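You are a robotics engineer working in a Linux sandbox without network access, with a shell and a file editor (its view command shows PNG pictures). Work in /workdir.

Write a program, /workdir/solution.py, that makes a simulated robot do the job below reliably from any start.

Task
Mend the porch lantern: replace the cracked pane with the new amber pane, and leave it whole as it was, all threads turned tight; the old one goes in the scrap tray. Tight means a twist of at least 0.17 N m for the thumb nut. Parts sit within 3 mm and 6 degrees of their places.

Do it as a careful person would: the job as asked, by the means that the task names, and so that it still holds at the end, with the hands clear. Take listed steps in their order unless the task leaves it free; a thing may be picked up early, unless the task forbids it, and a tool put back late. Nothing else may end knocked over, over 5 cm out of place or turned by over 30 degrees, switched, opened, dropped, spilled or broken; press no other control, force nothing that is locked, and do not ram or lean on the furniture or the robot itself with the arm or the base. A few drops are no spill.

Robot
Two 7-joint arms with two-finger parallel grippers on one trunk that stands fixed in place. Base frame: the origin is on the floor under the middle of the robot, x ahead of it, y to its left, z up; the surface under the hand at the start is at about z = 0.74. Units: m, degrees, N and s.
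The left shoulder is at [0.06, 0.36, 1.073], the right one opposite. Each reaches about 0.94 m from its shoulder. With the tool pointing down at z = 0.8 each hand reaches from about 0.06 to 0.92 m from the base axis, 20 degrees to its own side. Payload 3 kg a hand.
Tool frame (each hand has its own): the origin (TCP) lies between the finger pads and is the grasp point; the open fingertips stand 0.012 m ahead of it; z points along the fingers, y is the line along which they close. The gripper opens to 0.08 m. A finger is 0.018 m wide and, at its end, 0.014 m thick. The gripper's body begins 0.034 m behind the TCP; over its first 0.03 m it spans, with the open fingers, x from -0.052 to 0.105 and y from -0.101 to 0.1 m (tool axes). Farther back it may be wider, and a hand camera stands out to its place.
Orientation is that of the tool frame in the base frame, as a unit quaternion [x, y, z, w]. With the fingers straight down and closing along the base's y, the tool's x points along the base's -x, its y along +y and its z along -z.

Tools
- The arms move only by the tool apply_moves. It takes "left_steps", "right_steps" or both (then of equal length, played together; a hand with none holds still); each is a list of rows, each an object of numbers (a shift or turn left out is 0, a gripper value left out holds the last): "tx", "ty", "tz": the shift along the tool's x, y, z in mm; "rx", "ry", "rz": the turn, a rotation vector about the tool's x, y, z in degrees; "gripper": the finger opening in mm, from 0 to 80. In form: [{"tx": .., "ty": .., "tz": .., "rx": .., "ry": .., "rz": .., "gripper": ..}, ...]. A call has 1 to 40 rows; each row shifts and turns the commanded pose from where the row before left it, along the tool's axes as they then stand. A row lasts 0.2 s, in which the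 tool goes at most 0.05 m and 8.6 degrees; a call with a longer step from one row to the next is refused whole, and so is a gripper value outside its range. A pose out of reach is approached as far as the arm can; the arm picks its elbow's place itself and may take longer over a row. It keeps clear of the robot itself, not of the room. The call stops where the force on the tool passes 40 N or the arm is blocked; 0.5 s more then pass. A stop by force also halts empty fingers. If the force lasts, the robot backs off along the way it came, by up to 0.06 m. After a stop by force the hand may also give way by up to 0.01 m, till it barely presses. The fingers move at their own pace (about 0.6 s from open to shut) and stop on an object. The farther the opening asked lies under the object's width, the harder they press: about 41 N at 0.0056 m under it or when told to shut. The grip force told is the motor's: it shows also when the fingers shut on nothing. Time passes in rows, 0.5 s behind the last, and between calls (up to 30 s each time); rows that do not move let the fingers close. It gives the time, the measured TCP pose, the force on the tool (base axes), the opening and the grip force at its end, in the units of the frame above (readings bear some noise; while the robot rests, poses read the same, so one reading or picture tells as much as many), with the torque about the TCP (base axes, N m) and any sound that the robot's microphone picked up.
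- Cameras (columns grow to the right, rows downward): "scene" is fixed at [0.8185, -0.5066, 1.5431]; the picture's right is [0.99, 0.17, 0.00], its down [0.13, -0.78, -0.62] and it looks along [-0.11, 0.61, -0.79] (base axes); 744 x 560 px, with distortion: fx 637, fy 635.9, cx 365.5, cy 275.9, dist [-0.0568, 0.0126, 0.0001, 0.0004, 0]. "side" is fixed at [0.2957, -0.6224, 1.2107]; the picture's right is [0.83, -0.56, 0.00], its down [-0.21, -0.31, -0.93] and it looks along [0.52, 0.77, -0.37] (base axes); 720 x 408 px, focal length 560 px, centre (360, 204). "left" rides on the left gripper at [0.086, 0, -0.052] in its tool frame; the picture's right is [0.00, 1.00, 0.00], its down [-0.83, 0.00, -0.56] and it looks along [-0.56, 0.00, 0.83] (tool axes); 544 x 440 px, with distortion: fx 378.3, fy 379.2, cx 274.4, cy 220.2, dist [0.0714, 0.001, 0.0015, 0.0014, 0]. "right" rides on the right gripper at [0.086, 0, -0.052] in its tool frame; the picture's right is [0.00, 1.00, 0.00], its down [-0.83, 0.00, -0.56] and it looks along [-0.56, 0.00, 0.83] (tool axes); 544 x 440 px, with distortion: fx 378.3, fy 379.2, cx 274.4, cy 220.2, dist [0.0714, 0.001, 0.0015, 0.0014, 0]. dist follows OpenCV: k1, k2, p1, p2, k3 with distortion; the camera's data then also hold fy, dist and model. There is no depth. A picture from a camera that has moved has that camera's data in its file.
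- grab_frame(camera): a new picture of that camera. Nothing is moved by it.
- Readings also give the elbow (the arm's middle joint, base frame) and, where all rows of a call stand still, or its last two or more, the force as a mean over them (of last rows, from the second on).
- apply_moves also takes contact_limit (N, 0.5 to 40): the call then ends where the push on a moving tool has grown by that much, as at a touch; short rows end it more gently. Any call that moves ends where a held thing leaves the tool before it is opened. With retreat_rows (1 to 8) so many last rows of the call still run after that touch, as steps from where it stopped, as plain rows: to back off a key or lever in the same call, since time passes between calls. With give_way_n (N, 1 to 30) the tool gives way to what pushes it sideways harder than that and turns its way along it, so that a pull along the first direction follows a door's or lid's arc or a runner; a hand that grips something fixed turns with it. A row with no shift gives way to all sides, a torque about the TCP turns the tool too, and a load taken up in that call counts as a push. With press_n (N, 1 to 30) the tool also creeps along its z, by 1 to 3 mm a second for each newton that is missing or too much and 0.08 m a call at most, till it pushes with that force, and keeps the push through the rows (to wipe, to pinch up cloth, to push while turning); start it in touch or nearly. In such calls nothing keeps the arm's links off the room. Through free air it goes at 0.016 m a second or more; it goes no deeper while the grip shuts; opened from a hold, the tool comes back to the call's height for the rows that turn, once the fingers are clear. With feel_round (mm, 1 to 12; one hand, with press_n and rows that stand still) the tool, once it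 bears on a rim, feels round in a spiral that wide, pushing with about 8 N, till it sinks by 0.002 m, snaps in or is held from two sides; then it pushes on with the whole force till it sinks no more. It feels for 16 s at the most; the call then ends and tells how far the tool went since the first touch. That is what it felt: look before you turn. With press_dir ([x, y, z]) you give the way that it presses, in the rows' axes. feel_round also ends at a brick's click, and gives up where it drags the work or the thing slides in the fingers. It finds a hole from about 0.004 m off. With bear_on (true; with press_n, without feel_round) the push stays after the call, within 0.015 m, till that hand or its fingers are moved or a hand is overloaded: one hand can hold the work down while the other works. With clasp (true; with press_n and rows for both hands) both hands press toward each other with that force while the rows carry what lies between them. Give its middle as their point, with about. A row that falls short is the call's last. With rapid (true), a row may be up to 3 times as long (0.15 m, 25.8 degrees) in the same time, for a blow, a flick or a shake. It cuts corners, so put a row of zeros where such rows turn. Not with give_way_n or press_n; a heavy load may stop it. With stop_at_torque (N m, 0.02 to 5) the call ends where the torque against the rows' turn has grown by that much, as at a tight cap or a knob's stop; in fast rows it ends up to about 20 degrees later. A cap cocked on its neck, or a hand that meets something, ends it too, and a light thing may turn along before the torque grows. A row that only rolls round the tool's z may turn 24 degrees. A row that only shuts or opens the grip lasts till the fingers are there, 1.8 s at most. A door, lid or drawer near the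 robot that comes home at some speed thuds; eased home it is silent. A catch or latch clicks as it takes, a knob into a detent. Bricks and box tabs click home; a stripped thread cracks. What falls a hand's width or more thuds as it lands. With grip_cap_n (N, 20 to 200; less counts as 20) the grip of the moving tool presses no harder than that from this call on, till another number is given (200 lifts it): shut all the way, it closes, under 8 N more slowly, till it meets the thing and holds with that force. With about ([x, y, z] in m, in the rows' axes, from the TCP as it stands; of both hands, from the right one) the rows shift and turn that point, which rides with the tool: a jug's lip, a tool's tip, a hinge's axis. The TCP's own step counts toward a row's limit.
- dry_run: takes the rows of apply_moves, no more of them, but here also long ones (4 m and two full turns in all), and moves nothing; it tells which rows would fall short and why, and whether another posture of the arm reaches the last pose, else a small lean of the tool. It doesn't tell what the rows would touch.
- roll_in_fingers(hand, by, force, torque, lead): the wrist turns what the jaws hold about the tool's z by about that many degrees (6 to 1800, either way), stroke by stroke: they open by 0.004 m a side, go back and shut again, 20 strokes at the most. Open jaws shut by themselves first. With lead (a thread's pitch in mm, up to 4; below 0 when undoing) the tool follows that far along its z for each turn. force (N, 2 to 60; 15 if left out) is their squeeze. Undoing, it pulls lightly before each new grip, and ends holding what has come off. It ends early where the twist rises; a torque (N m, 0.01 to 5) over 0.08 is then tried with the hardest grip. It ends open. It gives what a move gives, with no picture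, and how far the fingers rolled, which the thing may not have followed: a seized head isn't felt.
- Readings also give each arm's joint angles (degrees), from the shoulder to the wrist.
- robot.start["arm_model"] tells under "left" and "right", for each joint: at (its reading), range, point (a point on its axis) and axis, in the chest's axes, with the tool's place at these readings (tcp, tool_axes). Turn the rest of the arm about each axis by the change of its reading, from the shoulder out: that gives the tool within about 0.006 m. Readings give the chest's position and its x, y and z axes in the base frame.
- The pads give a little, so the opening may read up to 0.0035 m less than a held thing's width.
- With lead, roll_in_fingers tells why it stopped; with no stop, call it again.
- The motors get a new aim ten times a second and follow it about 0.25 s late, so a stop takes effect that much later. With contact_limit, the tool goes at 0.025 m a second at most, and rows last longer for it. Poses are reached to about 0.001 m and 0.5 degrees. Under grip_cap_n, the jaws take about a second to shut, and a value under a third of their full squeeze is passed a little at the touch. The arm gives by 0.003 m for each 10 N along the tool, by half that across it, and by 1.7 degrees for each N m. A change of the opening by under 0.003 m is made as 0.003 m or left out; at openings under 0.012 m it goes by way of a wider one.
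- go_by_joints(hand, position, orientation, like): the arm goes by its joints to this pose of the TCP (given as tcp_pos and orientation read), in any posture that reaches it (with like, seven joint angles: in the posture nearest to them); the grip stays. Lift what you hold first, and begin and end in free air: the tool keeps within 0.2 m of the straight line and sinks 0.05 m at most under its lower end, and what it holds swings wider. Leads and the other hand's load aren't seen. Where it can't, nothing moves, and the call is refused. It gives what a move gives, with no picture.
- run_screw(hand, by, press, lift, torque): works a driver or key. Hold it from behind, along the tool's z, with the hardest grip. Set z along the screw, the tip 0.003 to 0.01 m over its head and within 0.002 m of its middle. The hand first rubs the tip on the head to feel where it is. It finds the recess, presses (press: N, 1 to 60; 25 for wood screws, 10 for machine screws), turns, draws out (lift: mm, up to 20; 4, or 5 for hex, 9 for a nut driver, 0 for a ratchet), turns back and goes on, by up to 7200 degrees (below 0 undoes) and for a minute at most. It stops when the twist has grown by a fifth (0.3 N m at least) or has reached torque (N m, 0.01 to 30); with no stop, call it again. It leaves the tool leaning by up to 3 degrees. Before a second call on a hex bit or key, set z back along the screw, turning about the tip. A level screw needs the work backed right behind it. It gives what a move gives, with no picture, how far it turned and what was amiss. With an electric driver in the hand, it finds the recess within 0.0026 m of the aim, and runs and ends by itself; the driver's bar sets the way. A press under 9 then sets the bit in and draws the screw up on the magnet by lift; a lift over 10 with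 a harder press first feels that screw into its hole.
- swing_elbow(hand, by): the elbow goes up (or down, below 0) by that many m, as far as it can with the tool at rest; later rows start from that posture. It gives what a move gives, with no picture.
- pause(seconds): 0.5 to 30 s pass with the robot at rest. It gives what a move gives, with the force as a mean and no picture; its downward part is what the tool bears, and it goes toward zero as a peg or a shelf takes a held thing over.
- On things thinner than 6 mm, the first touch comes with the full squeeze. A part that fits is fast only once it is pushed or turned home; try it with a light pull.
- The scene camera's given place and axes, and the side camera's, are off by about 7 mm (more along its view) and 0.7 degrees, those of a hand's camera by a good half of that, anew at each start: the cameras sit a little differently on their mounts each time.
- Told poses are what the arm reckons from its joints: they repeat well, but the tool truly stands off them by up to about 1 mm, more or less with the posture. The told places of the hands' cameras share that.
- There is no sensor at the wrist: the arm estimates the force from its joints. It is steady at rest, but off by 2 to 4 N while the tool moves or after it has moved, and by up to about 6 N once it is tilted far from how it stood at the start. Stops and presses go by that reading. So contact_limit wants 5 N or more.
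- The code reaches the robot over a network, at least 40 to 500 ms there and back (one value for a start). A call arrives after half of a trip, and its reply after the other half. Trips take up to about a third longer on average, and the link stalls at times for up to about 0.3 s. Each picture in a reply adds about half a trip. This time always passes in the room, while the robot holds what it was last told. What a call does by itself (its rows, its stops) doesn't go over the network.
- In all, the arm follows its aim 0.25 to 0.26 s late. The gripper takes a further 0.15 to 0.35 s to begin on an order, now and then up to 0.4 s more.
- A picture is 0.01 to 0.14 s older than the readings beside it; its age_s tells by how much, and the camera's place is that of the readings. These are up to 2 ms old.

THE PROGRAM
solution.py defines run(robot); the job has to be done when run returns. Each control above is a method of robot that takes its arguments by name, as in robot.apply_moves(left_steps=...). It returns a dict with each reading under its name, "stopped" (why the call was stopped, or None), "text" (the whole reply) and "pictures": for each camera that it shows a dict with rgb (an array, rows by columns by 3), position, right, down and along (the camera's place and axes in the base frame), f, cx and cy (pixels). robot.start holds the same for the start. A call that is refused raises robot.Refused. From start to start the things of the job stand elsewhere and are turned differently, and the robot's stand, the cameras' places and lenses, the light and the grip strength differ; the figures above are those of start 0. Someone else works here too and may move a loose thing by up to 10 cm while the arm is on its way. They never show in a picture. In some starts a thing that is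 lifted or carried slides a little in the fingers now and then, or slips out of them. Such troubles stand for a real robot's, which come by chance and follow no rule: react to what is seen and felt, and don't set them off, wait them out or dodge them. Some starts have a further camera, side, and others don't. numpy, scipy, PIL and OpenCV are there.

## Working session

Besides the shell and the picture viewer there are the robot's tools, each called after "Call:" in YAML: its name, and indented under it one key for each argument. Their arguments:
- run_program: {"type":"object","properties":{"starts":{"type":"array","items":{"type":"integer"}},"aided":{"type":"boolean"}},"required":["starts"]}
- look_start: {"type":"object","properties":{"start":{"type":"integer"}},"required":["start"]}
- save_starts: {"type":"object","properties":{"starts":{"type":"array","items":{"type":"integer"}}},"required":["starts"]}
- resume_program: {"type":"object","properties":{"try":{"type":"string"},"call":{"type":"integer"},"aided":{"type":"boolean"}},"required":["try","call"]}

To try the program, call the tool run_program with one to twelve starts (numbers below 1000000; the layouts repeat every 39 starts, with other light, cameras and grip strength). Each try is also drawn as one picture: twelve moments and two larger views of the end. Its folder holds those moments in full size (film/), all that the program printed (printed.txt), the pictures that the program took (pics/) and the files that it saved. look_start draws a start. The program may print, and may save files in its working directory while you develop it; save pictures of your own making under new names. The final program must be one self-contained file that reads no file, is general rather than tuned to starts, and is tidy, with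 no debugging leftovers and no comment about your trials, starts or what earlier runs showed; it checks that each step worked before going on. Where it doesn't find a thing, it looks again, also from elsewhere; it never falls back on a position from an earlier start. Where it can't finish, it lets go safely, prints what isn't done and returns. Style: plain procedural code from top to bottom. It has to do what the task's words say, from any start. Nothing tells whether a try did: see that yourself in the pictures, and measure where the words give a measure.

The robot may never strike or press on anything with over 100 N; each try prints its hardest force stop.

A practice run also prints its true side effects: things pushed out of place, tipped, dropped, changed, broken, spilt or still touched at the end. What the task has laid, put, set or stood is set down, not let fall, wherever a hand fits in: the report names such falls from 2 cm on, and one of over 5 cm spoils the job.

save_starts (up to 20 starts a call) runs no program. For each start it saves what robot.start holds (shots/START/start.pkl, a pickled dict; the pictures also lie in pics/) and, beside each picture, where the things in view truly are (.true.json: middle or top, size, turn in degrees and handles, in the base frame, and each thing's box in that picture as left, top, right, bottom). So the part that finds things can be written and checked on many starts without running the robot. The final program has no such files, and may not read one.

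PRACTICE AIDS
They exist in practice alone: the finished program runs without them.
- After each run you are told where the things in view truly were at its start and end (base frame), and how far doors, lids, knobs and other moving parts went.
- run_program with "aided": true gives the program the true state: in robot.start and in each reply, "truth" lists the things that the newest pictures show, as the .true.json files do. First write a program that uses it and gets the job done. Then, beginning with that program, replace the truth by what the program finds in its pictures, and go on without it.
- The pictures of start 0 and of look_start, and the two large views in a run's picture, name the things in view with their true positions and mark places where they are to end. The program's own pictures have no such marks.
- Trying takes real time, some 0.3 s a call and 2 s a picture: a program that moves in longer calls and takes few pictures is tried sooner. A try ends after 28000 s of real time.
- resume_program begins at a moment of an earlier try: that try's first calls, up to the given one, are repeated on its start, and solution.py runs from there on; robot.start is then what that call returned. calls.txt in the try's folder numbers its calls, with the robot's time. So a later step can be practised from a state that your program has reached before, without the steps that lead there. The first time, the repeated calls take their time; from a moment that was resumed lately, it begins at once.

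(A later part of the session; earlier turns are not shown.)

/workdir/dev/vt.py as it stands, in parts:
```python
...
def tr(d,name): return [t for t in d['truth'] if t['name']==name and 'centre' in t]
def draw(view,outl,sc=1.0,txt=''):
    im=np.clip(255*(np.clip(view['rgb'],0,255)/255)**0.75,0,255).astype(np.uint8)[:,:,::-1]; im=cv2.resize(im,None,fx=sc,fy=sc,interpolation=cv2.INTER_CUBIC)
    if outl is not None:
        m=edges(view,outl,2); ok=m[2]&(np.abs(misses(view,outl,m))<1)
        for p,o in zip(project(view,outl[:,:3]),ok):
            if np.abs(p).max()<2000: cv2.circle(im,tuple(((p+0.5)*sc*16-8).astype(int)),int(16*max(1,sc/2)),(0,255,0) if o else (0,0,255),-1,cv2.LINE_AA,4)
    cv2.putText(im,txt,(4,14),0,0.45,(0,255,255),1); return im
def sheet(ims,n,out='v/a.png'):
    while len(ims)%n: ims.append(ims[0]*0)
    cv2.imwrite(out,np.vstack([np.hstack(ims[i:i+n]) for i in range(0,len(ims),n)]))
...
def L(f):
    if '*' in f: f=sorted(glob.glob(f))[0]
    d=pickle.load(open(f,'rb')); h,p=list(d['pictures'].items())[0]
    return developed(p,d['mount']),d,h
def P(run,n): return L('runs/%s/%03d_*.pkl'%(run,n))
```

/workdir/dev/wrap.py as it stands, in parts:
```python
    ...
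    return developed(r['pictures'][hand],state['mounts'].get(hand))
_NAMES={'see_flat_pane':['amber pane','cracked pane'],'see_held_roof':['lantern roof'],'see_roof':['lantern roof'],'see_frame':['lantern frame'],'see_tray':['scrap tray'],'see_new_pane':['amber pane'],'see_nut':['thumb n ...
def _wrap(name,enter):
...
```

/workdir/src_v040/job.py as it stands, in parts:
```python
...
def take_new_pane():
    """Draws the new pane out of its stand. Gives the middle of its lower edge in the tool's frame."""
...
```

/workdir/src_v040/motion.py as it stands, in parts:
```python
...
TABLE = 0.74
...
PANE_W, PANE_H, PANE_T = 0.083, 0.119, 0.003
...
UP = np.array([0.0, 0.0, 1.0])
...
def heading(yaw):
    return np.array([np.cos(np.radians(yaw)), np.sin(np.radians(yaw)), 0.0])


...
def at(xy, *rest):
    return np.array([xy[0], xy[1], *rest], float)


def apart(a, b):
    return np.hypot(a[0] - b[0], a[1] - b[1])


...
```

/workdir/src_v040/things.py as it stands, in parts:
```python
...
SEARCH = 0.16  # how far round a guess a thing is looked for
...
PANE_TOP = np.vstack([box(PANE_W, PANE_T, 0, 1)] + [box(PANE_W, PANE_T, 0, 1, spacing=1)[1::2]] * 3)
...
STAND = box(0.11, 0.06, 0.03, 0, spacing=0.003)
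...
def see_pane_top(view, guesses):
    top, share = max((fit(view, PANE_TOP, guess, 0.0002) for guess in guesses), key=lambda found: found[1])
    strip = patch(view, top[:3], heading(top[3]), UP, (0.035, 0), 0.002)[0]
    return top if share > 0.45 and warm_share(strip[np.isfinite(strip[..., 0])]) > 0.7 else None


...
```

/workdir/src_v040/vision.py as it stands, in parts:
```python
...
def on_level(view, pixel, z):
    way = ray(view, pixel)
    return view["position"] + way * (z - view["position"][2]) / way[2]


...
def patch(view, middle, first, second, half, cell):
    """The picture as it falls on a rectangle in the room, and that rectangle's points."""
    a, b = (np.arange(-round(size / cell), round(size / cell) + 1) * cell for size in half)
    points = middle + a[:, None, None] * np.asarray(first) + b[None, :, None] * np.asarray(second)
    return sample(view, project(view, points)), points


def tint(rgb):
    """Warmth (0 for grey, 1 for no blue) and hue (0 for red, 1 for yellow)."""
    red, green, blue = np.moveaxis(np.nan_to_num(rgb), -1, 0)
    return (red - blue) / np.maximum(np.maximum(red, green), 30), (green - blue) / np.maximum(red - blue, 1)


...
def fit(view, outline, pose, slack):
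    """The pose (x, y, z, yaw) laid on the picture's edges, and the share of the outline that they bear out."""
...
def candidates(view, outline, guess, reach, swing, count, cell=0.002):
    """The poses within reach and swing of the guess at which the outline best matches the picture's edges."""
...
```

```bash
cd /workdir && grep -E 'see_new_pane|grasp (ok|MISS)' runs/040_start25/log.txt | sed -n '/see_new_pane/,$p' | head -12; grep -E 'see_new_pane' runs/040_start29/log.txt runs/040_start28/log.txt; cat > /tmp/a.py <<'E'
exec(open('dev/vt.py').read())
ims=[]
for run,ns in (('040_start25',(58,59,60)),('040_start29',(58,59,60)),('040_start28',(58,59,60))):
    for n in ns:
        v,d,h=P(run,n); ims.append(draw(v,None,0.9,'%s %d'%(run,n)))
sheet(ims,3)
E
python /tmp/a.py
```

```text
  see_new_pane #58 [0.6686 0.3264 0.8670 1.6704 0.5140] T:pane d[81.6, 150.4] z0.807 y33 t3
  see_new_pane #59 [0.6641 0.4230 0.8670 -0.1972 3.2] T:pane d[77.1, 247.0] z0.807 y33 t3
  see_new_pane #60 None
  grasp MISS t638 [0.6647 0.4262 0.9172] w0.0301
  see_new_pane #61 None
  see_new_pane #62 None
  see_new_pane #63 None
  see_new_pane #64 None
  see_new_pane #65 None
  see_new_pane #66 [0.5867 0.1732 0.8670 33.0 -3.0] T:pane d[-0.3, -2.8] z0.807 y33 t3
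  see_new_pane #67 [0.5876 0.1732 0.8670 33.1 -3.1] T:pane d[0.6, -2.8] z0.807 y33 t3
  see_new_pane #68 [0.5880 0.1731 0.8670 33.2 -3.0] T:pane d[1.0, -2.9] z0.807 y33 t3
runs/040_start29/log.txt:  see_new_pane #58 [0.7131 0.3741 0.8670 -0.3662 -0.8356] T:pane d[24.1, 138.1] z0.807 y6 t3
runs/040_start29/log.txt:  see_new_pane #59 [0.7137 0.4730 0.8670 -0.1083 3.2] T:pane d[24.7, 237.0] z0.807 y6 t3
runs/040_start29/log.txt:  see_new_pane #60 None
runs/040_start29/log.txt:  see_new_pane #61 None
runs/040_start29/log.txt:  see_new_pane #62 None
runs/040_start29/log.txt:  see_new_pane #63 None
runs/040_start29/log.txt:  see_new_pane #64 None
runs/040_start29/log.txt:  see_new_pane #65 None
runs/040_start29/log.txt:  see_new_pane #66 [0.6880 0.2333 0.8670 5.4 -3.0] T:pane d[-1.0, -2.7] z0.807 y6 t3
runs/040_start29/log.txt:  see_new_pane #67 [0.6888 0.2334 0.8670 5.4 -3.0] T:pane d[-0.2, -2.6] z0.807 y6 t3
runs/040_start29/log.txt:  see_new_pane #68 [0.6887 0.2335 0.8670 5.3 -3.0] T:pane d[-0.3, -2.5] z0.807 y6 t3
runs/040_start28/log.txt:  see_new_pane #58 [0.6772 0.3664 0.8670 -1.9261 -4.1] T:pane d[71.2, 90.4] z0.807 y-26 t3
runs/040_start28/log.txt:  see_new_pane #59 None
runs/040_start28/log.txt:  see_new_pane #60 [0.6044 0.2732 0.8670 -26.4 -2.9] T:pane d[-1.6, -2.8] z0.807 y-26 t3
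runs/040_start28/log.txt:  see_new_pane #61 [0.6048 0.2730 0.8670 -26.7 -3.0] T:pane d[-1.2, -3.0] z0.807 y-26 t3
runs/040_start28/log.txt:  see_new_pane #62 [0.6052 0.2734 0.8670 -26.8 -2.9] T:pane d[-0.8, -2.6] z0.807 y-26 t3
```

View /workdir/v/a.png

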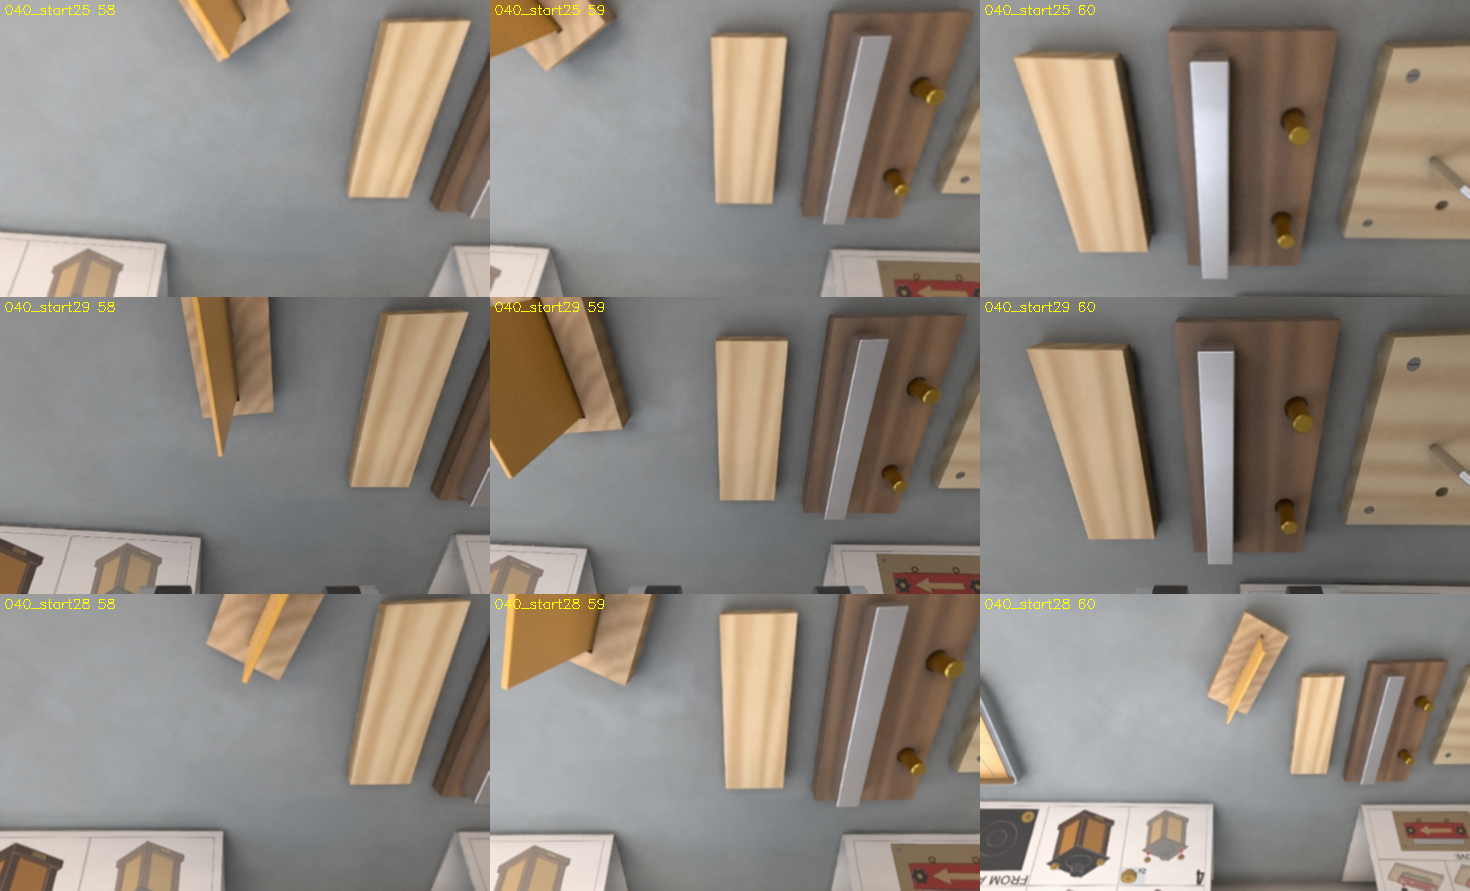

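```bash
cd /workdir && cat > /tmp/a.py <<'E'
exec(open('dev/vt.py').read())
import re
fs=sorted(glob.glob('runs/0[1-4][06789]_start*/*take_new_pane.pkl'))
print(len(fs))
rows=[]
for f in fs:
    try: v,d,h=L(f)
    except KeyError: continue
    t=[x for x in tr(d,'amber pane') if abs(x['centre'][2]-0.807)<0.003]
    g=on_level(v,(272,180),0.867)
    guess=at(g,0.867,0)
    for stand in candidates(v, STAND, at(guess, TABLE, guess[3]), SEARCH, 90, 16):
        stand, share = fit(v, STAND, stand, 0.0002)
        across = heading(stand[3] + 90)
        guesses = [at(stand[:3] + off * across, TABLE + 0.127, stand[3]) for off in (-0.006, 0, 0.006)]
        if share<=0.6: continue
        top, sh = max((fit(v, PANE_TOP, g, 0.0002) for g in guesses), key=lambda found: found[1])
        if see_pane_top(v,guesses) is None: continue
        lean = np.degrees((top - stand)[:3] @ across / PANE_H)
        if abs(lean)>4.5: continue
        strip = patch(v, top[:3], heading(top[3]), UP, (0.035, 0), 0.002)[0]
        face = patch(v, top[:3] - 0.02 * UP, heading(top[3]), UP, (0.035, 0), 0.002)[0]
        ok=bool(t) and apart(t[0]['centre'],top)<0.012
        rows.append((ok,share,sh,np.median(tint(strip)[0]),np.median(tint(face)[0]),np.median(tint(face)[1]),lean,1000*(top-stand)[:3]@heading(stand[3]),top[3]-stand[3],f))
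pickle.dump(rows,open('/tmp/np.pkl','wb'))
A=np.array([r[:9] for r in rows],float)
for ok in (1,0):
    B=A[A[:,0]==ok]; print(ok,len(B)); 
    if len(B): print(np.percentile(B[:,1:],[0,5,50,95,100],axis=0))
for r in rows:
    if not r[0]: print(np.array(r[1:9]),r[9])
E
time python /tmp/a.py
```

```text
141
1 267
[[ 0.62  0.56  0.    0.44  0.46 -3.26 -5.86 -0.58]
 [ 0.66  0.68  0.45  0.5   0.49 -3.15 -1.17 -0.23]
 [ 0.76  0.87  0.54  0.59  0.52 -3.03  0.04  0.02]
 [ 1.    1.    0.63  0.71  0.55 -2.93  1.9   0.36]
 [ 1.    1.    0.67  0.76  0.58 -2.76  7.13  0.71]]
0 237
[[ 0.61  0.45  0.29 -0.01 -0.39 -4.48 -8.55 -2.04]
 [ 0.61  0.46  0.43  0.    0.09 -3.9  -2.66 -1.29]
 [ 0.72  0.7   0.52  0.56  0.5  -3.   -0.25 -0.04]
 [ 0.83  0.88  0.67  0.68  0.55 -0.57  2.57  0.61]
 [ 0.86  0.98  0.71  0.72  0.63  3.25  4.13  5.85]]
[ 0.73  0.45  0.45  0.01  0.49 -1.59 -0.02 -0.3 ] runs/016_start0/056_take_new_pane.pkl
[ 0.71  0.55  0.47  0.01  0.48 -3.63  1.59 -1.79] runs/016_start1/056_take_new_pane.pkl
[ 0.77  0.66  0.47  0.01  0.58 -3.3  -1.66 -1.35] runs/016_start1/056_take_new_pane.pkl
[ 0.68  0.78  0.57  0.66  0.53 -3.06  3.15  0.09] runs/016_start1/058_take_new_pane.pkl
[ 0.69  0.7   0.57  0.66  0.53 -3.07  1.7   0.25] runs/016_start1/058_take_new_pane.pkl
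[ 0.72  0.64  0.54  0.58  0.5  -2.96 -3.52 -0.09] runs/016_start1/059_take_new_pane.pkl
[ 0.77  0.68  0.55  0.61  0.51 -2.82 -0.57 -0.78] runs/016_start1/059_take_new_pane.pkl
[ 0.78  0.68  0.6   0.61  0.5  -2.83  0.91 -0.78] runs/016_start1/059_take_new_pane.pkl
[ 0.64  0.83  0.46  0.47  0.49 -2.99 -0.44 -0.04] runs/016_start1/059_take_new_pane.pkl
[ 0.65  0.72  0.47  0.48  0.49 -2.99 -0.46 -0.22] runs/016_start1/059_take_new_pane.pkl
[ 0.75  0.56  0.63  0.61  0.51 -2.77 -0.5  -0.82] runs/016_start1/059_take_new_pane.pkl
[ 0.86  0.57  0.47  0.05  0.47 -0.41 -1.71  5.85] runs/016_start2/056_take_new_pane.pkl
[ 0.78  0.48  0.46  0.04  0.4  -3.9   0.15 -1.4 ] runs/016_start2/056_take_new_pane.pkl
[0.65 0.56 0.52 0.48 0.4  2.66 2.73 0.11] runs/016_start2/058_take_new_pane.pkl
[ 0.82  0.5   0.45  0.02  0.24 -2.41 -0.59 -0.26] runs/016_start2/060_take_new_pane.pkl
[ 0.75  0.47  0.44  0.02  0.38 -2.41  0.45 -0.38] runs/016_start2/060_take_new_pane.pkl
[ 0.82  0.78  0.59  0.59  0.51 -3.04 -0.99 -0.03] runs/016_start2/061_take_new_pane.pkl
[ 0.61  0.87  0.5   0.5   0.51 -3.06 -0.62 -0.09] runs/016_start2/061_take_new_pane.pkl
[ 0.72  0.49  0.46  0.01  0.45 -4.24  2.83 -0.45] runs/016_start3/056_take_new_pane.pkl
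[ 0.74  0.84  0.69  0.66  0.54 -2.96 -0.41 -0.34] runs/016_start3/059_take_new_pane.pkl
[ 0.61  0.86  0.64  0.58  0.54 -3.04 -0.41 -0.22] runs/016_start3/059_take_new_pane.pkl
[ 0.76  0.78  0.7   0.66  0.54 -2.93 -0.73 -0.42] runs/016_start3/059_take_new_pane.pkl
[ 0.61  0.84  0.64  0.57  0.54 -3.04 -0.38 -0.04] runs/016_start3/059_take_new_pane.pkl
[ 0.62  0.6   0.46  0.43  0.43  1.57 -1.08  1.73] runs/017_start1/056_take_new_pane.pkl
[ 0.7   0.68  0.46  0.01  0.63 -3.29  1.25 -1.28] runs/017_start1/056_take_new_pane.pkl
[ 0.74  0.98  0.54  0.57  0.53 -3.05 -1.51  0.22] runs/017_start1/057_take_new_pane.pkl
[ 0.77  0.88  0.54  0.57  0.53 -3.06  0.41  0.25] runs/017_start1/057_take_new_pane.pkl
[ 0.74  0.8   0.58  0.67  0.53 -3.02 -0.26 -0.01] runs/017_start1/058_take_new_pane.pkl
[ 0.71  0.87  0.48  0.5   0.5  -2.98 -0.73 -0.04] runs/017_start1/059_take_new_pane.pkl
[ 0.79  0.54  0.56  0.59  0.5  -2.97 -1.42 -0.09] runs/017_start1/059_take_new_pane.pkl
[ 0.62  0.88  0.47  0.48  0.49 -2.96 -0.45  0.16] runs/017_start1/059_take_new_pane.pkl
[ 0.66  0.91  0.47  0.49  0.49 -2.97  1.29  0.07] runs/017_start1/059_take_new_pane.pkl
[ 0.73  0.48  0.64  0.64  0.51 -2.73 -0.04 -1.38] runs/017_start1/059_take_new_pane.pkl
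[ 0.83  0.52  0.47  0.04  0.57 -4.2   0.56 -0.83] runs/017_start2/056_take_new_pane.pkl
[ 0.82  0.59  0.45  0.04  0.56 -1.64 -0.12  0.08] runs/017_start2/056_take_new_pane.pkl
[ 0.65  0.58  0.41  0.12  0.49 -0.09  0.31 -0.06] runs/017_start2/057_take_new_pane.pkl
[ 0.61  0.5   0.41  0.13  0.44 -0.07 -2.24  0.34] runs/017_start2/057_take_new_pane.pkl
[ 0.76  0.72  0.58  0.61  0.55 -3.01  1.56  0.01] runs/017_start2/057_take_new_pane.pkl
[ 0.75  0.47  0.44  0.02  0.41 -2.13  0.65 -0.14] runs/017_start2/058_take_new_pane.pkl
[ 0.74  0.45  0.45  0.02  0.14 -2.14  0.06 -0.26] runs/017_start2/058_take_new_pane.pkl
[ 0.68  0.46  0.45  0.02  0.22 -2.11  0.14 -0.27] runs/017_start2/058_take_new_pane.pkl
[ 0.86  0.8   0.58  0.59  0.51 -3.03 -1.04 -0.07] runs/017_start2/059_take_new_pane.pkl
[ 0.68  0.97  0.5   0.51  0.51 -3.05 -1.85 -0.1 ] runs/017_start2/059_take_new_pane.pkl
[ 0.75  0.72  0.67  0.68  0.54 -2.92  0.77 -0.62] runs/017_start3/059_take_new_pane.pkl
[ 0.76  0.64  0.71  0.67  0.54 -2.87 -3.42 -0.7 ] runs/017_start3/059_take_new_pane.pkl
[ 0.81  0.62  0.43 -0.   -0.23 -2.07  0.07 -0.07] runs/017_start4/054_take_new_pane.pkl
[ 0.84  0.59  0.43  0.   -0.16 -2.08  2.95  0.01] runs/017_start4/054_take_new_pane.pkl
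[ 0.72  0.68  0.43  0.65  0.49 -3.15 -0.03 -0.41] runs/017_start4/055_take_new_pane.pkl
[ 0.7   0.68  0.45  0.7   0.49 -3.01 -5.3  -0.25] runs/017_start4/055_take_new_pane.pkl
[ 0.62  0.5   0.39 -0.01 -0.39 -2.01 -0.13 -0.21] runs/017_start4/055_take_new_pane.pkl
[ 0.75  0.9   0.52  0.67  0.49 -3.08 -0.18  0.17] runs/017_start4/056_take_new_pane.pkl
[ 0.69  0.72  0.5   0.6   0.47 -3.05 -1.06 -0.04] runs/017_start4/056_take_new_pane.pkl
[ 0.79  0.88  0.52  0.67  0.49 -3.09  3.34  0.19] runs/017_start4/056_take_new_pane.pkl
[ 0.77  0.7   0.52  0.67  0.49 -3.1   1.02  0.24] runs/017_start4/056_take_new_pane.pkl
[ 0.8   0.76  0.59  0.62  0.53 -3.01 -0.94 -0.14] runs/017_start4/057_take_new_pane.pkl
[ 0.68  0.94  0.53  0.52  0.53 -3.03  0.57 -0.13] runs/017_start4/057_take_new_pane.pkl
[ 0.78  0.84  0.66  0.62  0.53 -3.01 -0.9  -0.1 ] runs/017_start4/057_take_new_pane.pkl
[ 0.65  0.81  0.52  0.51  0.53 -3.04 -0.4  -0.03] runs/017_start4/057_take_new_pane.pkl
[ 0.77  0.68  0.68  0.62  0.52 -3.   -1.3  -0.17] runs/017_start4/057_take_new_pane.pkl
[ 0.61  0.8   0.51  0.51  0.53 -3.03 -0.36  0.08] runs/017_start4/057_take_new_pane.pkl
[ 0.77  0.64  0.68  0.62  0.51 -3.   -0.62 -0.13] runs/017_start4/057_take_new_pane.pkl
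[ 0.66  0.58  0.44  0.01  0.35 -0.61 -2.51 -0.26] runs/017_start5/056_take_new_pane.pkl
[ 0.76  0.66  0.47  0.64  0.51 -2.97 -1.99 -0.56] runs/017_start5/057_take_new_pane.pkl
[ 0.63  0.5   0.41  0.39  0.56 -4.48  1.13  0.2 ] runs/017_start5/057_take_new_pane.pkl
[ 0.73  0.76  0.55  0.56  0.54 -3.02 -0.31 -0.23] runs/017_start5/058_take_new_pane.pkl
[ 0.64  0.72  0.54  0.56  0.54 -3.06 -0.22 -0.07] runs/017_start5/058_take_new_pane.pkl
[ 0.7   0.78  0.55  0.59  0.51 -3.06 -1.74 -0.01] runs/017_start5/059_take_new_pane.pkl
[ 0.66  0.89  0.53  0.53  0.52 -3.06 -0.04  0.01] runs/017_start5/059_take_new_pane.pkl
[ 0.8   0.82  0.53  0.53  0.51 -2.86  0.1   0.33] runs/017_start6/056_take_new_pane.pkl
[ 0.73  0.45  0.45  0.01  0.34 -1.79  0.06  0.08] runs/017_start6/056_take_new_pane.pkl
[ 0.69  0.84  0.52  0.53  0.51 -2.87 -1.32  0.34] runs/017_start6/056_take_new_pane.pkl
[ 0.66  0.57  0.45  0.01  0.37 -1.7   1.18 -0.22] runs/017_start6/056_take_new_pane.pkl
[ 0.7   0.87  0.52  0.53  0.51 -2.9  -0.43  0.04] runs/017_start6/057_take_new_pane.pkl
[ 0.68  0.81  0.53  0.55  0.51 -2.89 -0.6  -0.03] runs/017_start6/057_take_new_pane.pkl
[ 0.68  0.73  0.5   0.51  0.51 -2.88 -0.04  0.07] runs/017_start6/057_take_new_pane.pkl
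[ 0.74  0.5   0.47  0.37  0.45  0.61 -2.39  1.23] runs/017_start7/056_take_new_pane.pkl
[ 0.83  0.68  0.54  0.63  0.54 -2.99 -3.28  0.15] runs/017_start7/056_take_new_pane.pkl
[ 0.71  0.68  0.54  0.63  0.54 -2.99  0.81  0.17] runs/017_start7/056_take_new_pane.pkl
[ 0.86  0.86  0.46  0.5   0.51 -3.01 -1.86  1.01] runs/017_start7/057_take_new_pane.pkl
[ 0.82  0.86  0.46  0.5   0.51 -3.01  4.13  1.04] runs/017_start7/057_take_new_pane.pkl
[ 0.72  0.88  0.5   0.54  0.5  -3.11 -2.66  1.03] runs/017_start7/057_take_new_pane.pkl
[ 0.61  0.5   0.41  0.11  0.41 -0.06 -4.09  0.08] runs/017_start7/057_take_new_pane.pkl
[ 0.85  0.86  0.47  0.5   0.51 -3.01 -1.95  1.02] runs/017_start7/057_take_new_pane.pkl
[ 0.72  0.8   0.54  0.54  0.54 -3.   -1.51  0.13] runs/017_start7/058_take_new_pane.pkl
[ 0.66  0.68  0.52  0.53  0.54 -2.96 -0.09  0.18] runs/017_start7/058_take_new_pane.pkl
[ 0.72  0.82  0.56  0.6   0.51 -2.97 -0.67  0.03] runs/017_start7/059_take_new_pane.pkl
[ 0.63  0.85  0.53  0.51  0.52 -2.96 -0.26 -0.06] runs/017_start7/059_take_new_pane.pkl
[ 0.72  0.74  0.63  0.61  0.51 -2.97 -0.81  0.01] runs/017_start7/059_take_new_pane.pkl
[ 0.72  0.72  0.68  0.61  0.51 -2.97 -1.88  0.04] runs/017_start7/059_take_new_pane.pkl
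[ 0.68  0.58  0.51  0.58  0.5  -2.96 -0.79 -0.16] runs/017_start8/057_take_new_pane.pkl
[ 0.7   0.84  0.52  0.54  0.5  -3.03 -0.1  -0.05] runs/018_start10/055_take_new_pane.pkl
[ 0.66  0.76  0.52  0.54  0.5  -3.   -2.29 -0.25] runs/018_start10/055_take_new_pane.pkl
[ 0.74  0.84  0.56  0.57  0.52 -3.01 -0.14 -0.12] runs/018_start10/056_take_new_pane.pkl
[ 0.68  0.74  0.54  0.56  0.52 -3.04 -0.11  0.16] runs/018_start10/056_take_new_pane.pkl
[ 0.7   0.8   0.53  0.62  0.5  -2.99  0.67 -0.06] runs/018_start10/057_take_new_pane.pkl
[ 0.65  0.89  0.51  0.52  0.51 -3.01 -0.16  0.05] runs/018_start10/057_take_new_pane.pkl
[ 0.61  0.88  0.51  0.52  0.51 -3.   -0.19  0.12] runs/018_start10/057_take_new_pane.pkl
[ 0.61  0.62  0.59  0.62  0.5  -3.   -0.44 -0.06] runs/018_start10/057_take_new_pane.pkl
[ 0.73  0.57  0.46  0.02  0.43 -1.65 -0.87 -0.05] runs/018_start11/055_take_new_pane.pkl
[ 0.75  0.5   0.47  0.68  0.54 -3.02 -0.05  0.18] runs/018_start11/055_take_new_pane.pkl
[ 0.68  0.5   0.48  0.68  0.54 -3.03 -0.13  0.12] runs/018_start11/055_take_new_pane.pkl
[ 0.68  0.78  0.53  0.69  0.55 -2.99  0.53  0.07] runs/018_start11/056_take_new_pane.pkl
[ 0.63  0.74  0.53  0.69  0.55 -3.01 -0.41  0.15] runs/018_start11/056_take_new_pane.pkl
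[ 0.66  0.7   0.51  0.66  0.55 -2.98  0.05  0.01] runs/018_start11/056_take_new_pane.pkl
[ 0.63  0.66  0.53  0.69  0.55 -3.   -0.08  0.13] runs/018_start11/056_take_new_pane.pkl
[ 0.61  0.62  0.51  0.65  0.55 -2.98  0.04  0.04] runs/018_start11/056_take_new_pane.pkl
[ 0.66  0.78  0.56  0.61  0.51 -2.92 -0.66 -0.08] runs/018_start11/057_take_new_pane.pkl
[ 0.71  0.82  0.63  0.61  0.51 -2.92 -0.9  -0.09] runs/018_start11/057_take_new_pane.pkl
[ 0.66  0.57  0.44 -0.01 -0.22 -0.85 -1.1   0.37] runs/018_start12/060_take_new_pane.pkl
[ 0.66  0.8   0.53  0.62  0.5  -2.96  0.49 -0.34] runs/018_start12/061_take_new_pane.pkl
[ 0.61  0.87  0.49  0.5   0.5  -3.02 -0.28 -0.16] runs/018_start12/061_take_new_pane.pkl
[ 0.77  0.76  0.62  0.63  0.5  -2.94 -0.98 -0.41] runs/018_start12/061_take_new_pane.pkl
[ 0.7   0.52  0.6   0.56  0.5  -4.43 -2.1   0.73] runs/018_start13/055_take_new_pane.pkl
[ 0.66  0.74  0.58  0.68  0.54 -3.02 -0.4   0.01] runs/018_start13/056_take_new_pane.pkl
[ 0.62  0.68  0.45  0.48  0.49 -3.08 -0.17  0.53] runs/018_start13/057_take_new_pane.pkl
[ 0.85  0.45  0.45  0.01 -0.12 -1.9   0.44 -0.29] runs/018_start14/055_take_new_pane.pkl
[ 0.76  0.74  0.5   0.56  0.48 -3.07  0.43  0.15] runs/018_start14/055_take_new_pane.pkl
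[ 0.73  0.88  0.5   0.55  0.47 -3.    0.5   0.36] runs/018_start14/055_take_new_pane.pkl
[ 0.74  0.74  0.53  0.69  0.52 -3.04 -0.23  0.18] runs/018_start14/056_take_new_pane.pkl
[ 0.71  0.72  0.52  0.65  0.52 -3.   -0.1   0.13] runs/018_start14/056_take_new_pane.pkl
[ 0.64  0.76  0.52  0.65  0.52 -2.99 -1.1   0.11] runs/018_start14/056_take_new_pane.pkl
[ 0.74  0.72  0.53  0.7   0.52 -3.05 -0.25  0.18] runs/018_start14/056_take_new_pane.pkl
[ 0.62  0.94  0.53  0.54  0.52 -3.06 -0.15 -0.07] runs/018_start14/057_take_new_pane.pkl
[ 0.77  0.54  0.58  0.67  0.51 -2.77  1.56 -1.14] runs/018_start14/057_take_new_pane.pkl
[ 0.61  0.8   0.51  0.54  0.52 -3.06 -0.14 -0.05] runs/018_start14/057_take_new_pane.pkl
[ 0.78  0.58  0.45 -0.    0.04 -1.72  0.53 -0.32] runs/018_start15/055_take_new_pane.pkl
[ 0.71  0.8   0.54  0.6   0.5  -3.06 -0.85 -0.09] runs/018_start15/056_take_new_pane.pkl
[ 0.74  0.58  0.45  0.01  0.4  -1.9   0.22 -0.22] runs/018_start16/055_take_new_pane.pkl
[ 0.76  0.47  0.45  0.01  0.41 -1.89 -0.02 -0.16] runs/018_start16/055_take_new_pane.pkl
[ 0.84  0.59  0.44 -0.01 -0.26 -2.09  0.69 -0.35] runs/018_start9/058_take_new_pane.pkl
[ 0.79  0.64  0.6   0.61  0.52 -3.05 -0.5  -0.02] runs/018_start9/060_take_new_pane.pkl
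[ 0.63  0.87  0.57  0.57  0.52 -3.05 -0.25  0.01] runs/018_start9/060_take_new_pane.pkl
[ 0.69  0.72  0.62  0.64  0.5  -2.89 -6.56 -0.73] runs/019_start12/056_take_new_pane.pkl
[ 0.74  0.74  0.58  0.64  0.5  -2.89 -0.17 -0.71] runs/019_start12/056_take_new_pane.pkl
[ 0.61  0.82  0.49  0.49  0.5  -3.04 -0.25 -0.07] runs/019_start12/056_take_new_pane.pkl
[ 0.78  0.57  0.45  0.    0.15 -1.69 -2.01 -0.2 ] runs/019_start16/055_take_new_pane.pkl
[ 0.76  0.47  0.45  0.   -0.1  -1.66 -0.06 -0.22] runs/019_start16/055_take_new_pane.pkl
[0.61 0.5  0.51 0.48 0.4  2.67 3.04 0.02] runs/019_start16/056_take_new_pane.pkl
[ 0.7   0.72  0.56  0.58  0.55 -3.06 -3.98 -0.06] runs/019_start16/063_take_new_pane.pkl
[ 0.73  0.47  0.45 -0.   -0.19 -1.88  0.01 -0.25] runs/019_start17/056_take_new_pane.pkl
[ 0.78  0.74  0.57  0.65  0.53 -2.98 -2.69  0.12] runs/019_start17/056_take_new_pane.pkl
[ 0.74  0.69  0.57  0.65  0.53 -2.99 -1.76  0.08] runs/019_start17/056_take_new_pane.pkl
[ 0.68  0.82  0.56  0.56  0.52 -3.   -0.19  0.05] runs/019_start17/057_take_new_pane.pkl
[ 0.67  0.76  0.55  0.53  0.52 -2.99 -0.04  0.03] runs/019_start17/057_take_new_pane.pkl
[ 0.61  0.72  0.54  0.51  0.52 -2.99 -0.06  0.03] runs/019_start17/057_take_new_pane.pkl
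[ 0.76  0.88  0.56  0.59  0.52 -3.    0.42  0.  ] runs/019_start17/057_take_new_pane.pkl
[ 0.72  0.78  0.58  0.59  0.51 -2.98 -0.75 -0.11] runs/019_start17/057_take_new_pane.pkl
[ 0.66  0.83  0.55  0.54  0.51 -2.97 -0.44  0.05] runs/019_start17/058_take_new_pane.pkl
[ 0.73  0.72  0.61  0.61  0.5  -2.97 -1.02 -0.03] runs/019_start17/058_take_new_pane.pkl
[ 0.73  0.66  0.69  0.64  0.5  -2.94 -1.19 -0.21] runs/019_start17/058_take_new_pane.pkl
[ 0.77  0.6   0.44  0.01  0.28 -3.32 -3.27 -0.17] runs/019_start18/055_take_new_pane.pkl
[ 0.84  0.6   0.45  0.    0.26 -3.32  2.24 -0.14] runs/019_start18/055_take_new_pane.pkl
[ 0.65  0.8   0.57  0.71  0.54 -3.1   1.33  0.08] runs/019_start18/056_take_new_pane.pkl
[ 0.73  0.7   0.54  0.68  0.54 -3.1   0.04 -0.03] runs/019_start18/056_take_new_pane.pkl
[ 0.66  0.75  0.5   0.48  0.5  -3.17  0.85  0.77] runs/019_start18/057_take_new_pane.pkl
[ 0.75  0.74  0.56  0.58  0.5  -3.33  1.2   0.58] runs/019_start18/057_take_new_pane.pkl
[ 0.73  0.58  0.65  0.59  0.49 -3.36  2.87  0.54] runs/019_start18/057_take_new_pane.pkl
[ 0.74  0.46  0.68  0.59  0.49 -3.41  0.61  0.51] runs/019_start18/057_take_new_pane.pkl
[ 0.64  0.9   0.55  0.57  0.51 -3.02 -0.84  0.02] runs/019_start19/056_take_new_pane.pkl
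[ 0.61  0.86  0.56  0.58  0.51 -3.02  0.8  -0.  ] runs/019_start19/056_take_new_pane.pkl
[ 0.83  0.6   0.45  0.01  0.37 -2.78 -1.28 -0.26] runs/019_start19/056_take_new_pane.pkl
[ 0.77  0.78  0.62  0.62  0.51 -3.03 -1.16 -0.  ] runs/019_start19/057_take_new_pane.pkl
[ 0.65  0.82  0.48  0.48  0.5  -3.03 -0.69 -0.05] runs/019_start19/057_take_new_pane.pkl
[ 0.76  0.66  0.68  0.63  0.51 -3.02 -1.51 -0.07] runs/019_start19/057_take_new_pane.pkl
[ 0.76  0.72  0.69  0.63  0.51 -3.03  1.03 -0.02] runs/019_start19/057_take_new_pane.pkl
[ 0.71  0.64  0.69  0.63  0.5  -3.02 -0.24 -0.02] runs/019_start19/057_take_new_pane.pkl
[ 0.75  0.58  0.44  0.01  0.4  -2.   -1.77 -0.12] runs/019_start20/055_take_new_pane.pkl
[ 0.85  0.59  0.46  0.03  0.45 -1.71  1.32 -0.03] runs/029_start2/058_take_new_pane.pkl
[ 0.77  0.68  0.56  0.6   0.55 -3.01  0.02  0.15] runs/029_start2/060_take_new_pane.pkl
[ 0.81  0.47  0.43  0.02  0.25 -2.14 -0.87 -0.1 ] runs/029_start2/061_take_new_pane.pkl
[ 0.7   0.47  0.44  0.02  0.34 -2.13  0.64 -0.35] runs/029_start2/061_take_new_pane.pkl
[ 0.78  0.88  0.48  0.51  0.51 -3.07 -0.59 -0.04] runs/029_start2/062_take_new_pane.pkl
[ 0.75  0.78  0.58  0.58  0.51 -3.06 -1.23 -0.04] runs/029_start2/062_take_new_pane.pkl
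[ 0.68  0.86  0.47  0.5   0.51 -3.07 -0.58 -0.03] runs/029_start2/062_take_new_pane.pkl
[ 0.78  0.47  0.46  0.02  0.45 -2.92 -0.23 -0.24] runs/029_start21/058_take_new_pane.pkl
[ 0.62  0.72  0.52  0.63  0.47 -2.97 -0.    0.05] runs/029_start21/058_take_new_pane.pkl
[ 0.66  0.64  0.53  0.58  0.47 -3.02 -0.23  0.19] runs/029_start21/059_take_new_pane.pkl
[ 0.71  0.74  0.54  0.69  0.49 -3.06 -1.73  0.12] runs/029_start21/059_take_new_pane.pkl
[ 0.74  0.82  0.64  0.61  0.52 -2.97 -1.77  0.03] runs/029_start21/060_take_new_pane.pkl
[ 0.65  0.83  0.6   0.54  0.53 -2.97 -0.48 -0.07] runs/029_start21/060_take_new_pane.pkl
[ 0.83  0.51  0.46  0.01  0.44 -3.39 -2.18 -1.35] runs/029_start24/059_take_new_pane.pkl
[ 0.78  0.58  0.45  0.01  0.06 -0.84 -2.62 -0.26] runs/029_start24/059_take_new_pane.pkl
[ 0.7   0.46  0.44  0.01  0.45 -3.51 -0.71 -1.42] runs/029_start24/059_take_new_pane.pkl
[ 0.61  0.45  0.45  0.01  0.31 -3.69  0.17 -0.21] runs/029_start24/059_take_new_pane.pkl
[ 0.79  0.52  0.46  0.01  0.3  -3.42  2.56 -0.77] runs/029_start24/059_take_new_pane.pkl
[ 0.67  0.67  0.53  0.66  0.5  -3.02  0.07  0.09] runs/029_start24/059_take_new_pane.pkl
[ 0.69  0.7   0.54  0.64  0.49 -3.23 -1.44 -0.09] runs/029_start24/060_take_new_pane.pkl
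[ 0.68  0.62  0.54  0.58  0.48 -3.26 -0.04 -0.19] runs/029_start24/060_take_new_pane.pkl
[ 0.75  0.86  0.54  0.7   0.5  -3.21 -1.22  0.08] runs/029_start24/060_take_new_pane.pkl
[ 0.71  0.82  0.58  0.59  0.52 -3.09  1.11  0.11] runs/029_start24/061_take_new_pane.pkl
[ 0.66  0.88  0.56  0.57  0.53 -3.04 -0.13  0.16] runs/029_start24/061_take_new_pane.pkl
[ 0.78  0.66  0.58  0.6   0.52 -3.04 -0.87 -0.15] runs/029_start24/061_take_new_pane.pkl
[ 0.83  0.46  0.44  0.    0.2  -4.23  1.03 -0.1 ] runs/040_start23/060_take_new_pane.pkl
[ 0.74  0.46  0.45  0.    0.16 -4.2   1.1  -0.2 ] runs/040_start23/060_take_new_pane.pkl
[ 0.66  0.74  0.57  0.65  0.55 -3.08  0.1   0.08] runs/040_start23/061_take_new_pane.pkl
[ 0.67  0.62  0.56  0.65  0.55 -3.09  2.46  0.1 ] runs/040_start23/061_take_new_pane.pkl
[ 0.64  0.8   0.51  0.6   0.49 -3.11 -0.72  0.1 ] runs/040_start23/062_take_new_pane.pkl
[ 0.72  0.64  0.67  0.61  0.49 -3.1  -1.93 -0.04] runs/040_start23/062_take_new_pane.pkl
[ 0.82  0.5   0.44  0.02  0.47 -4.12  2.58 -1.56] runs/040_start25/058_take_new_pane.pkl
[ 0.78  0.57  0.45  0.02  0.45 -4.07  2.18 -1.57] runs/040_start25/058_take_new_pane.pkl
[ 0.81  0.49  0.45  0.02  0.46 -3.9   2.13 -1.45] runs/040_start25/058_take_new_pane.pkl
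[0.63 0.54 0.51 0.49 0.41 3.25 2.35 0.3 ] runs/040_start25/059_take_new_pane.pkl
[ 0.65  0.82  0.66  0.63  0.53 -3.   -0.23  0.22] runs/040_start25/068_take_new_pane.pkl
[ 0.62  0.74  0.67  0.63  0.53 -2.98 -0.57 -0.17] runs/040_start25/068_take_new_pane.pkl
[ 0.72  0.62  0.66  0.62  0.52 -2.96 -8.24 -0.24] runs/040_start25/068_take_new_pane.pkl
[ 0.72  0.58  0.67  0.62  0.52 -2.95 -1.16 -0.28] runs/040_start25/068_take_new_pane.pkl
[ 0.64  0.86  0.51  0.66  0.48 -3.19  1.53  0.28] runs/040_start26/061_take_new_pane.pkl
[ 0.61  0.56  0.52  0.62  0.48 -3.1  -0.12  0.21] runs/040_start26/062_take_new_pane.pkl
[ 0.69  0.5   0.53  0.71  0.49 -3.15 -0.76  0.13] runs/040_start26/062_take_new_pane.pkl
[ 0.79  0.76  0.64  0.62  0.53 -3.08 -1.03 -0.13] runs/040_start26/063_take_new_pane.pkl
[ 0.61  0.86  0.62  0.52  0.54 -3.1  -0.44  0.03] runs/040_start26/063_take_new_pane.pkl
[ 0.69  0.46  0.45  0.    0.09 -3.67  4.05 -1.31] runs/040_start27/060_take_new_pane.pkl
[ 0.69  0.58  0.45 -0.01 -0.26 -1.18  0.2   0.35] runs/040_start27/060_take_new_pane.pkl
[ 0.66  0.59  0.45 -0.    0.18 -3.61 -0.29 -1.04] runs/040_start27/060_take_new_pane.pkl
[ 0.61  0.78  0.46  0.5   0.48 -3.12 -0.44  0.53] runs/040_start27/061_take_new_pane.pkl
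[ 0.73  0.52  0.55  0.6   0.49 -3.04 -0.16 -0.2 ] runs/040_start27/061_take_new_pane.pkl
[ 0.82  0.5   0.47  0.03  0.47 -4.11  0.16 -2.04] runs/040_start28/058_take_new_pane.pkl
[ 0.76  0.58  0.45  0.02  0.43 -1.61 -0.75  0.16] runs/040_start28/058_take_new_pane.pkl
[ 0.76  0.51  0.47  0.03  0.53 -3.94  1.64 -1.88] runs/040_start28/058_take_new_pane.pkl
[ 0.69  0.5   0.4   0.38  0.55 -4.32  0.51  0.36] runs/040_start28/060_take_new_pane.pkl
[ 0.77  0.5   0.55  0.56  0.5  -2.92 -6.83 -0.05] runs/040_start28/062_take_new_pane.pkl
[ 0.61  0.72  0.43  0.47  0.48 -2.96 -0.29 -0.19] runs/040_start28/062_take_new_pane.pkl
[ 0.74  0.48  0.61  0.6   0.5  -2.63 -8.55 -1.23] runs/040_start28/062_take_new_pane.pkl
[ 0.61  0.75  0.43  0.46  0.48 -2.96 -0.31 -0.26] runs/040_start28/062_take_new_pane.pkl
[ 0.73  0.48  0.62  0.6   0.5  -2.62  1.13 -1.2 ] runs/040_start28/062_take_new_pane.pkl
[ 0.77  0.58  0.47  0.01  0.31 -0.84  1.23  0.15] runs/040_start29/058_take_new_pane.pkl
[ 0.79  0.47  0.47  0.01  0.05 -0.84  0.07  0.08] runs/040_start29/058_take_new_pane.pkl
[0.61 0.52 0.52 0.51 0.42 3.22 2.84 0.13] runs/040_start29/059_take_new_pane.pkl
[ 0.61  0.5   0.47  0.49  0.41 -1.35  2.78 -0.17] runs/040_start29/060_take_new_pane.pkl
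[ 0.68  0.46  0.29  0.3   0.33  2.77 -0.5   1.1 ] runs/040_start29/062_take_new_pane.pkl
[ 0.68  0.46  0.29  0.3   0.34  2.78 -0.57  1.09] runs/040_start29/062_take_new_pane.pkl
[ 0.81  0.92  0.54  0.72  0.51 -2.98  2.04  0.12] runs/040_start29/066_take_new_pane.pkl
[ 0.68  0.5   0.4   0.39  0.56 -2.87 -2.54  0.71] runs/040_start29/066_take_new_pane.pkl
[ 0.61  0.82  0.51  0.51  0.5  -2.99 -0.55 -0.07] runs/040_start29/068_take_new_pane.pkl
[ 0.64  0.78  0.57  0.61  0.5  -2.98 -0.77 -0.02] runs/040_start29/068_take_new_pane.pkl
[ 0.76  0.7   0.7   0.61  0.5  -2.99 -1.06  0.08] runs/040_start29/068_take_new_pane.pkl
[ 0.75  0.76  0.63  0.61  0.5  -2.99 -0.85  0.  ] runs/040_start29/068_take_new_pane.pkl
real	3m3.536s
user	3m2.663s
sys	0m1.264s
```

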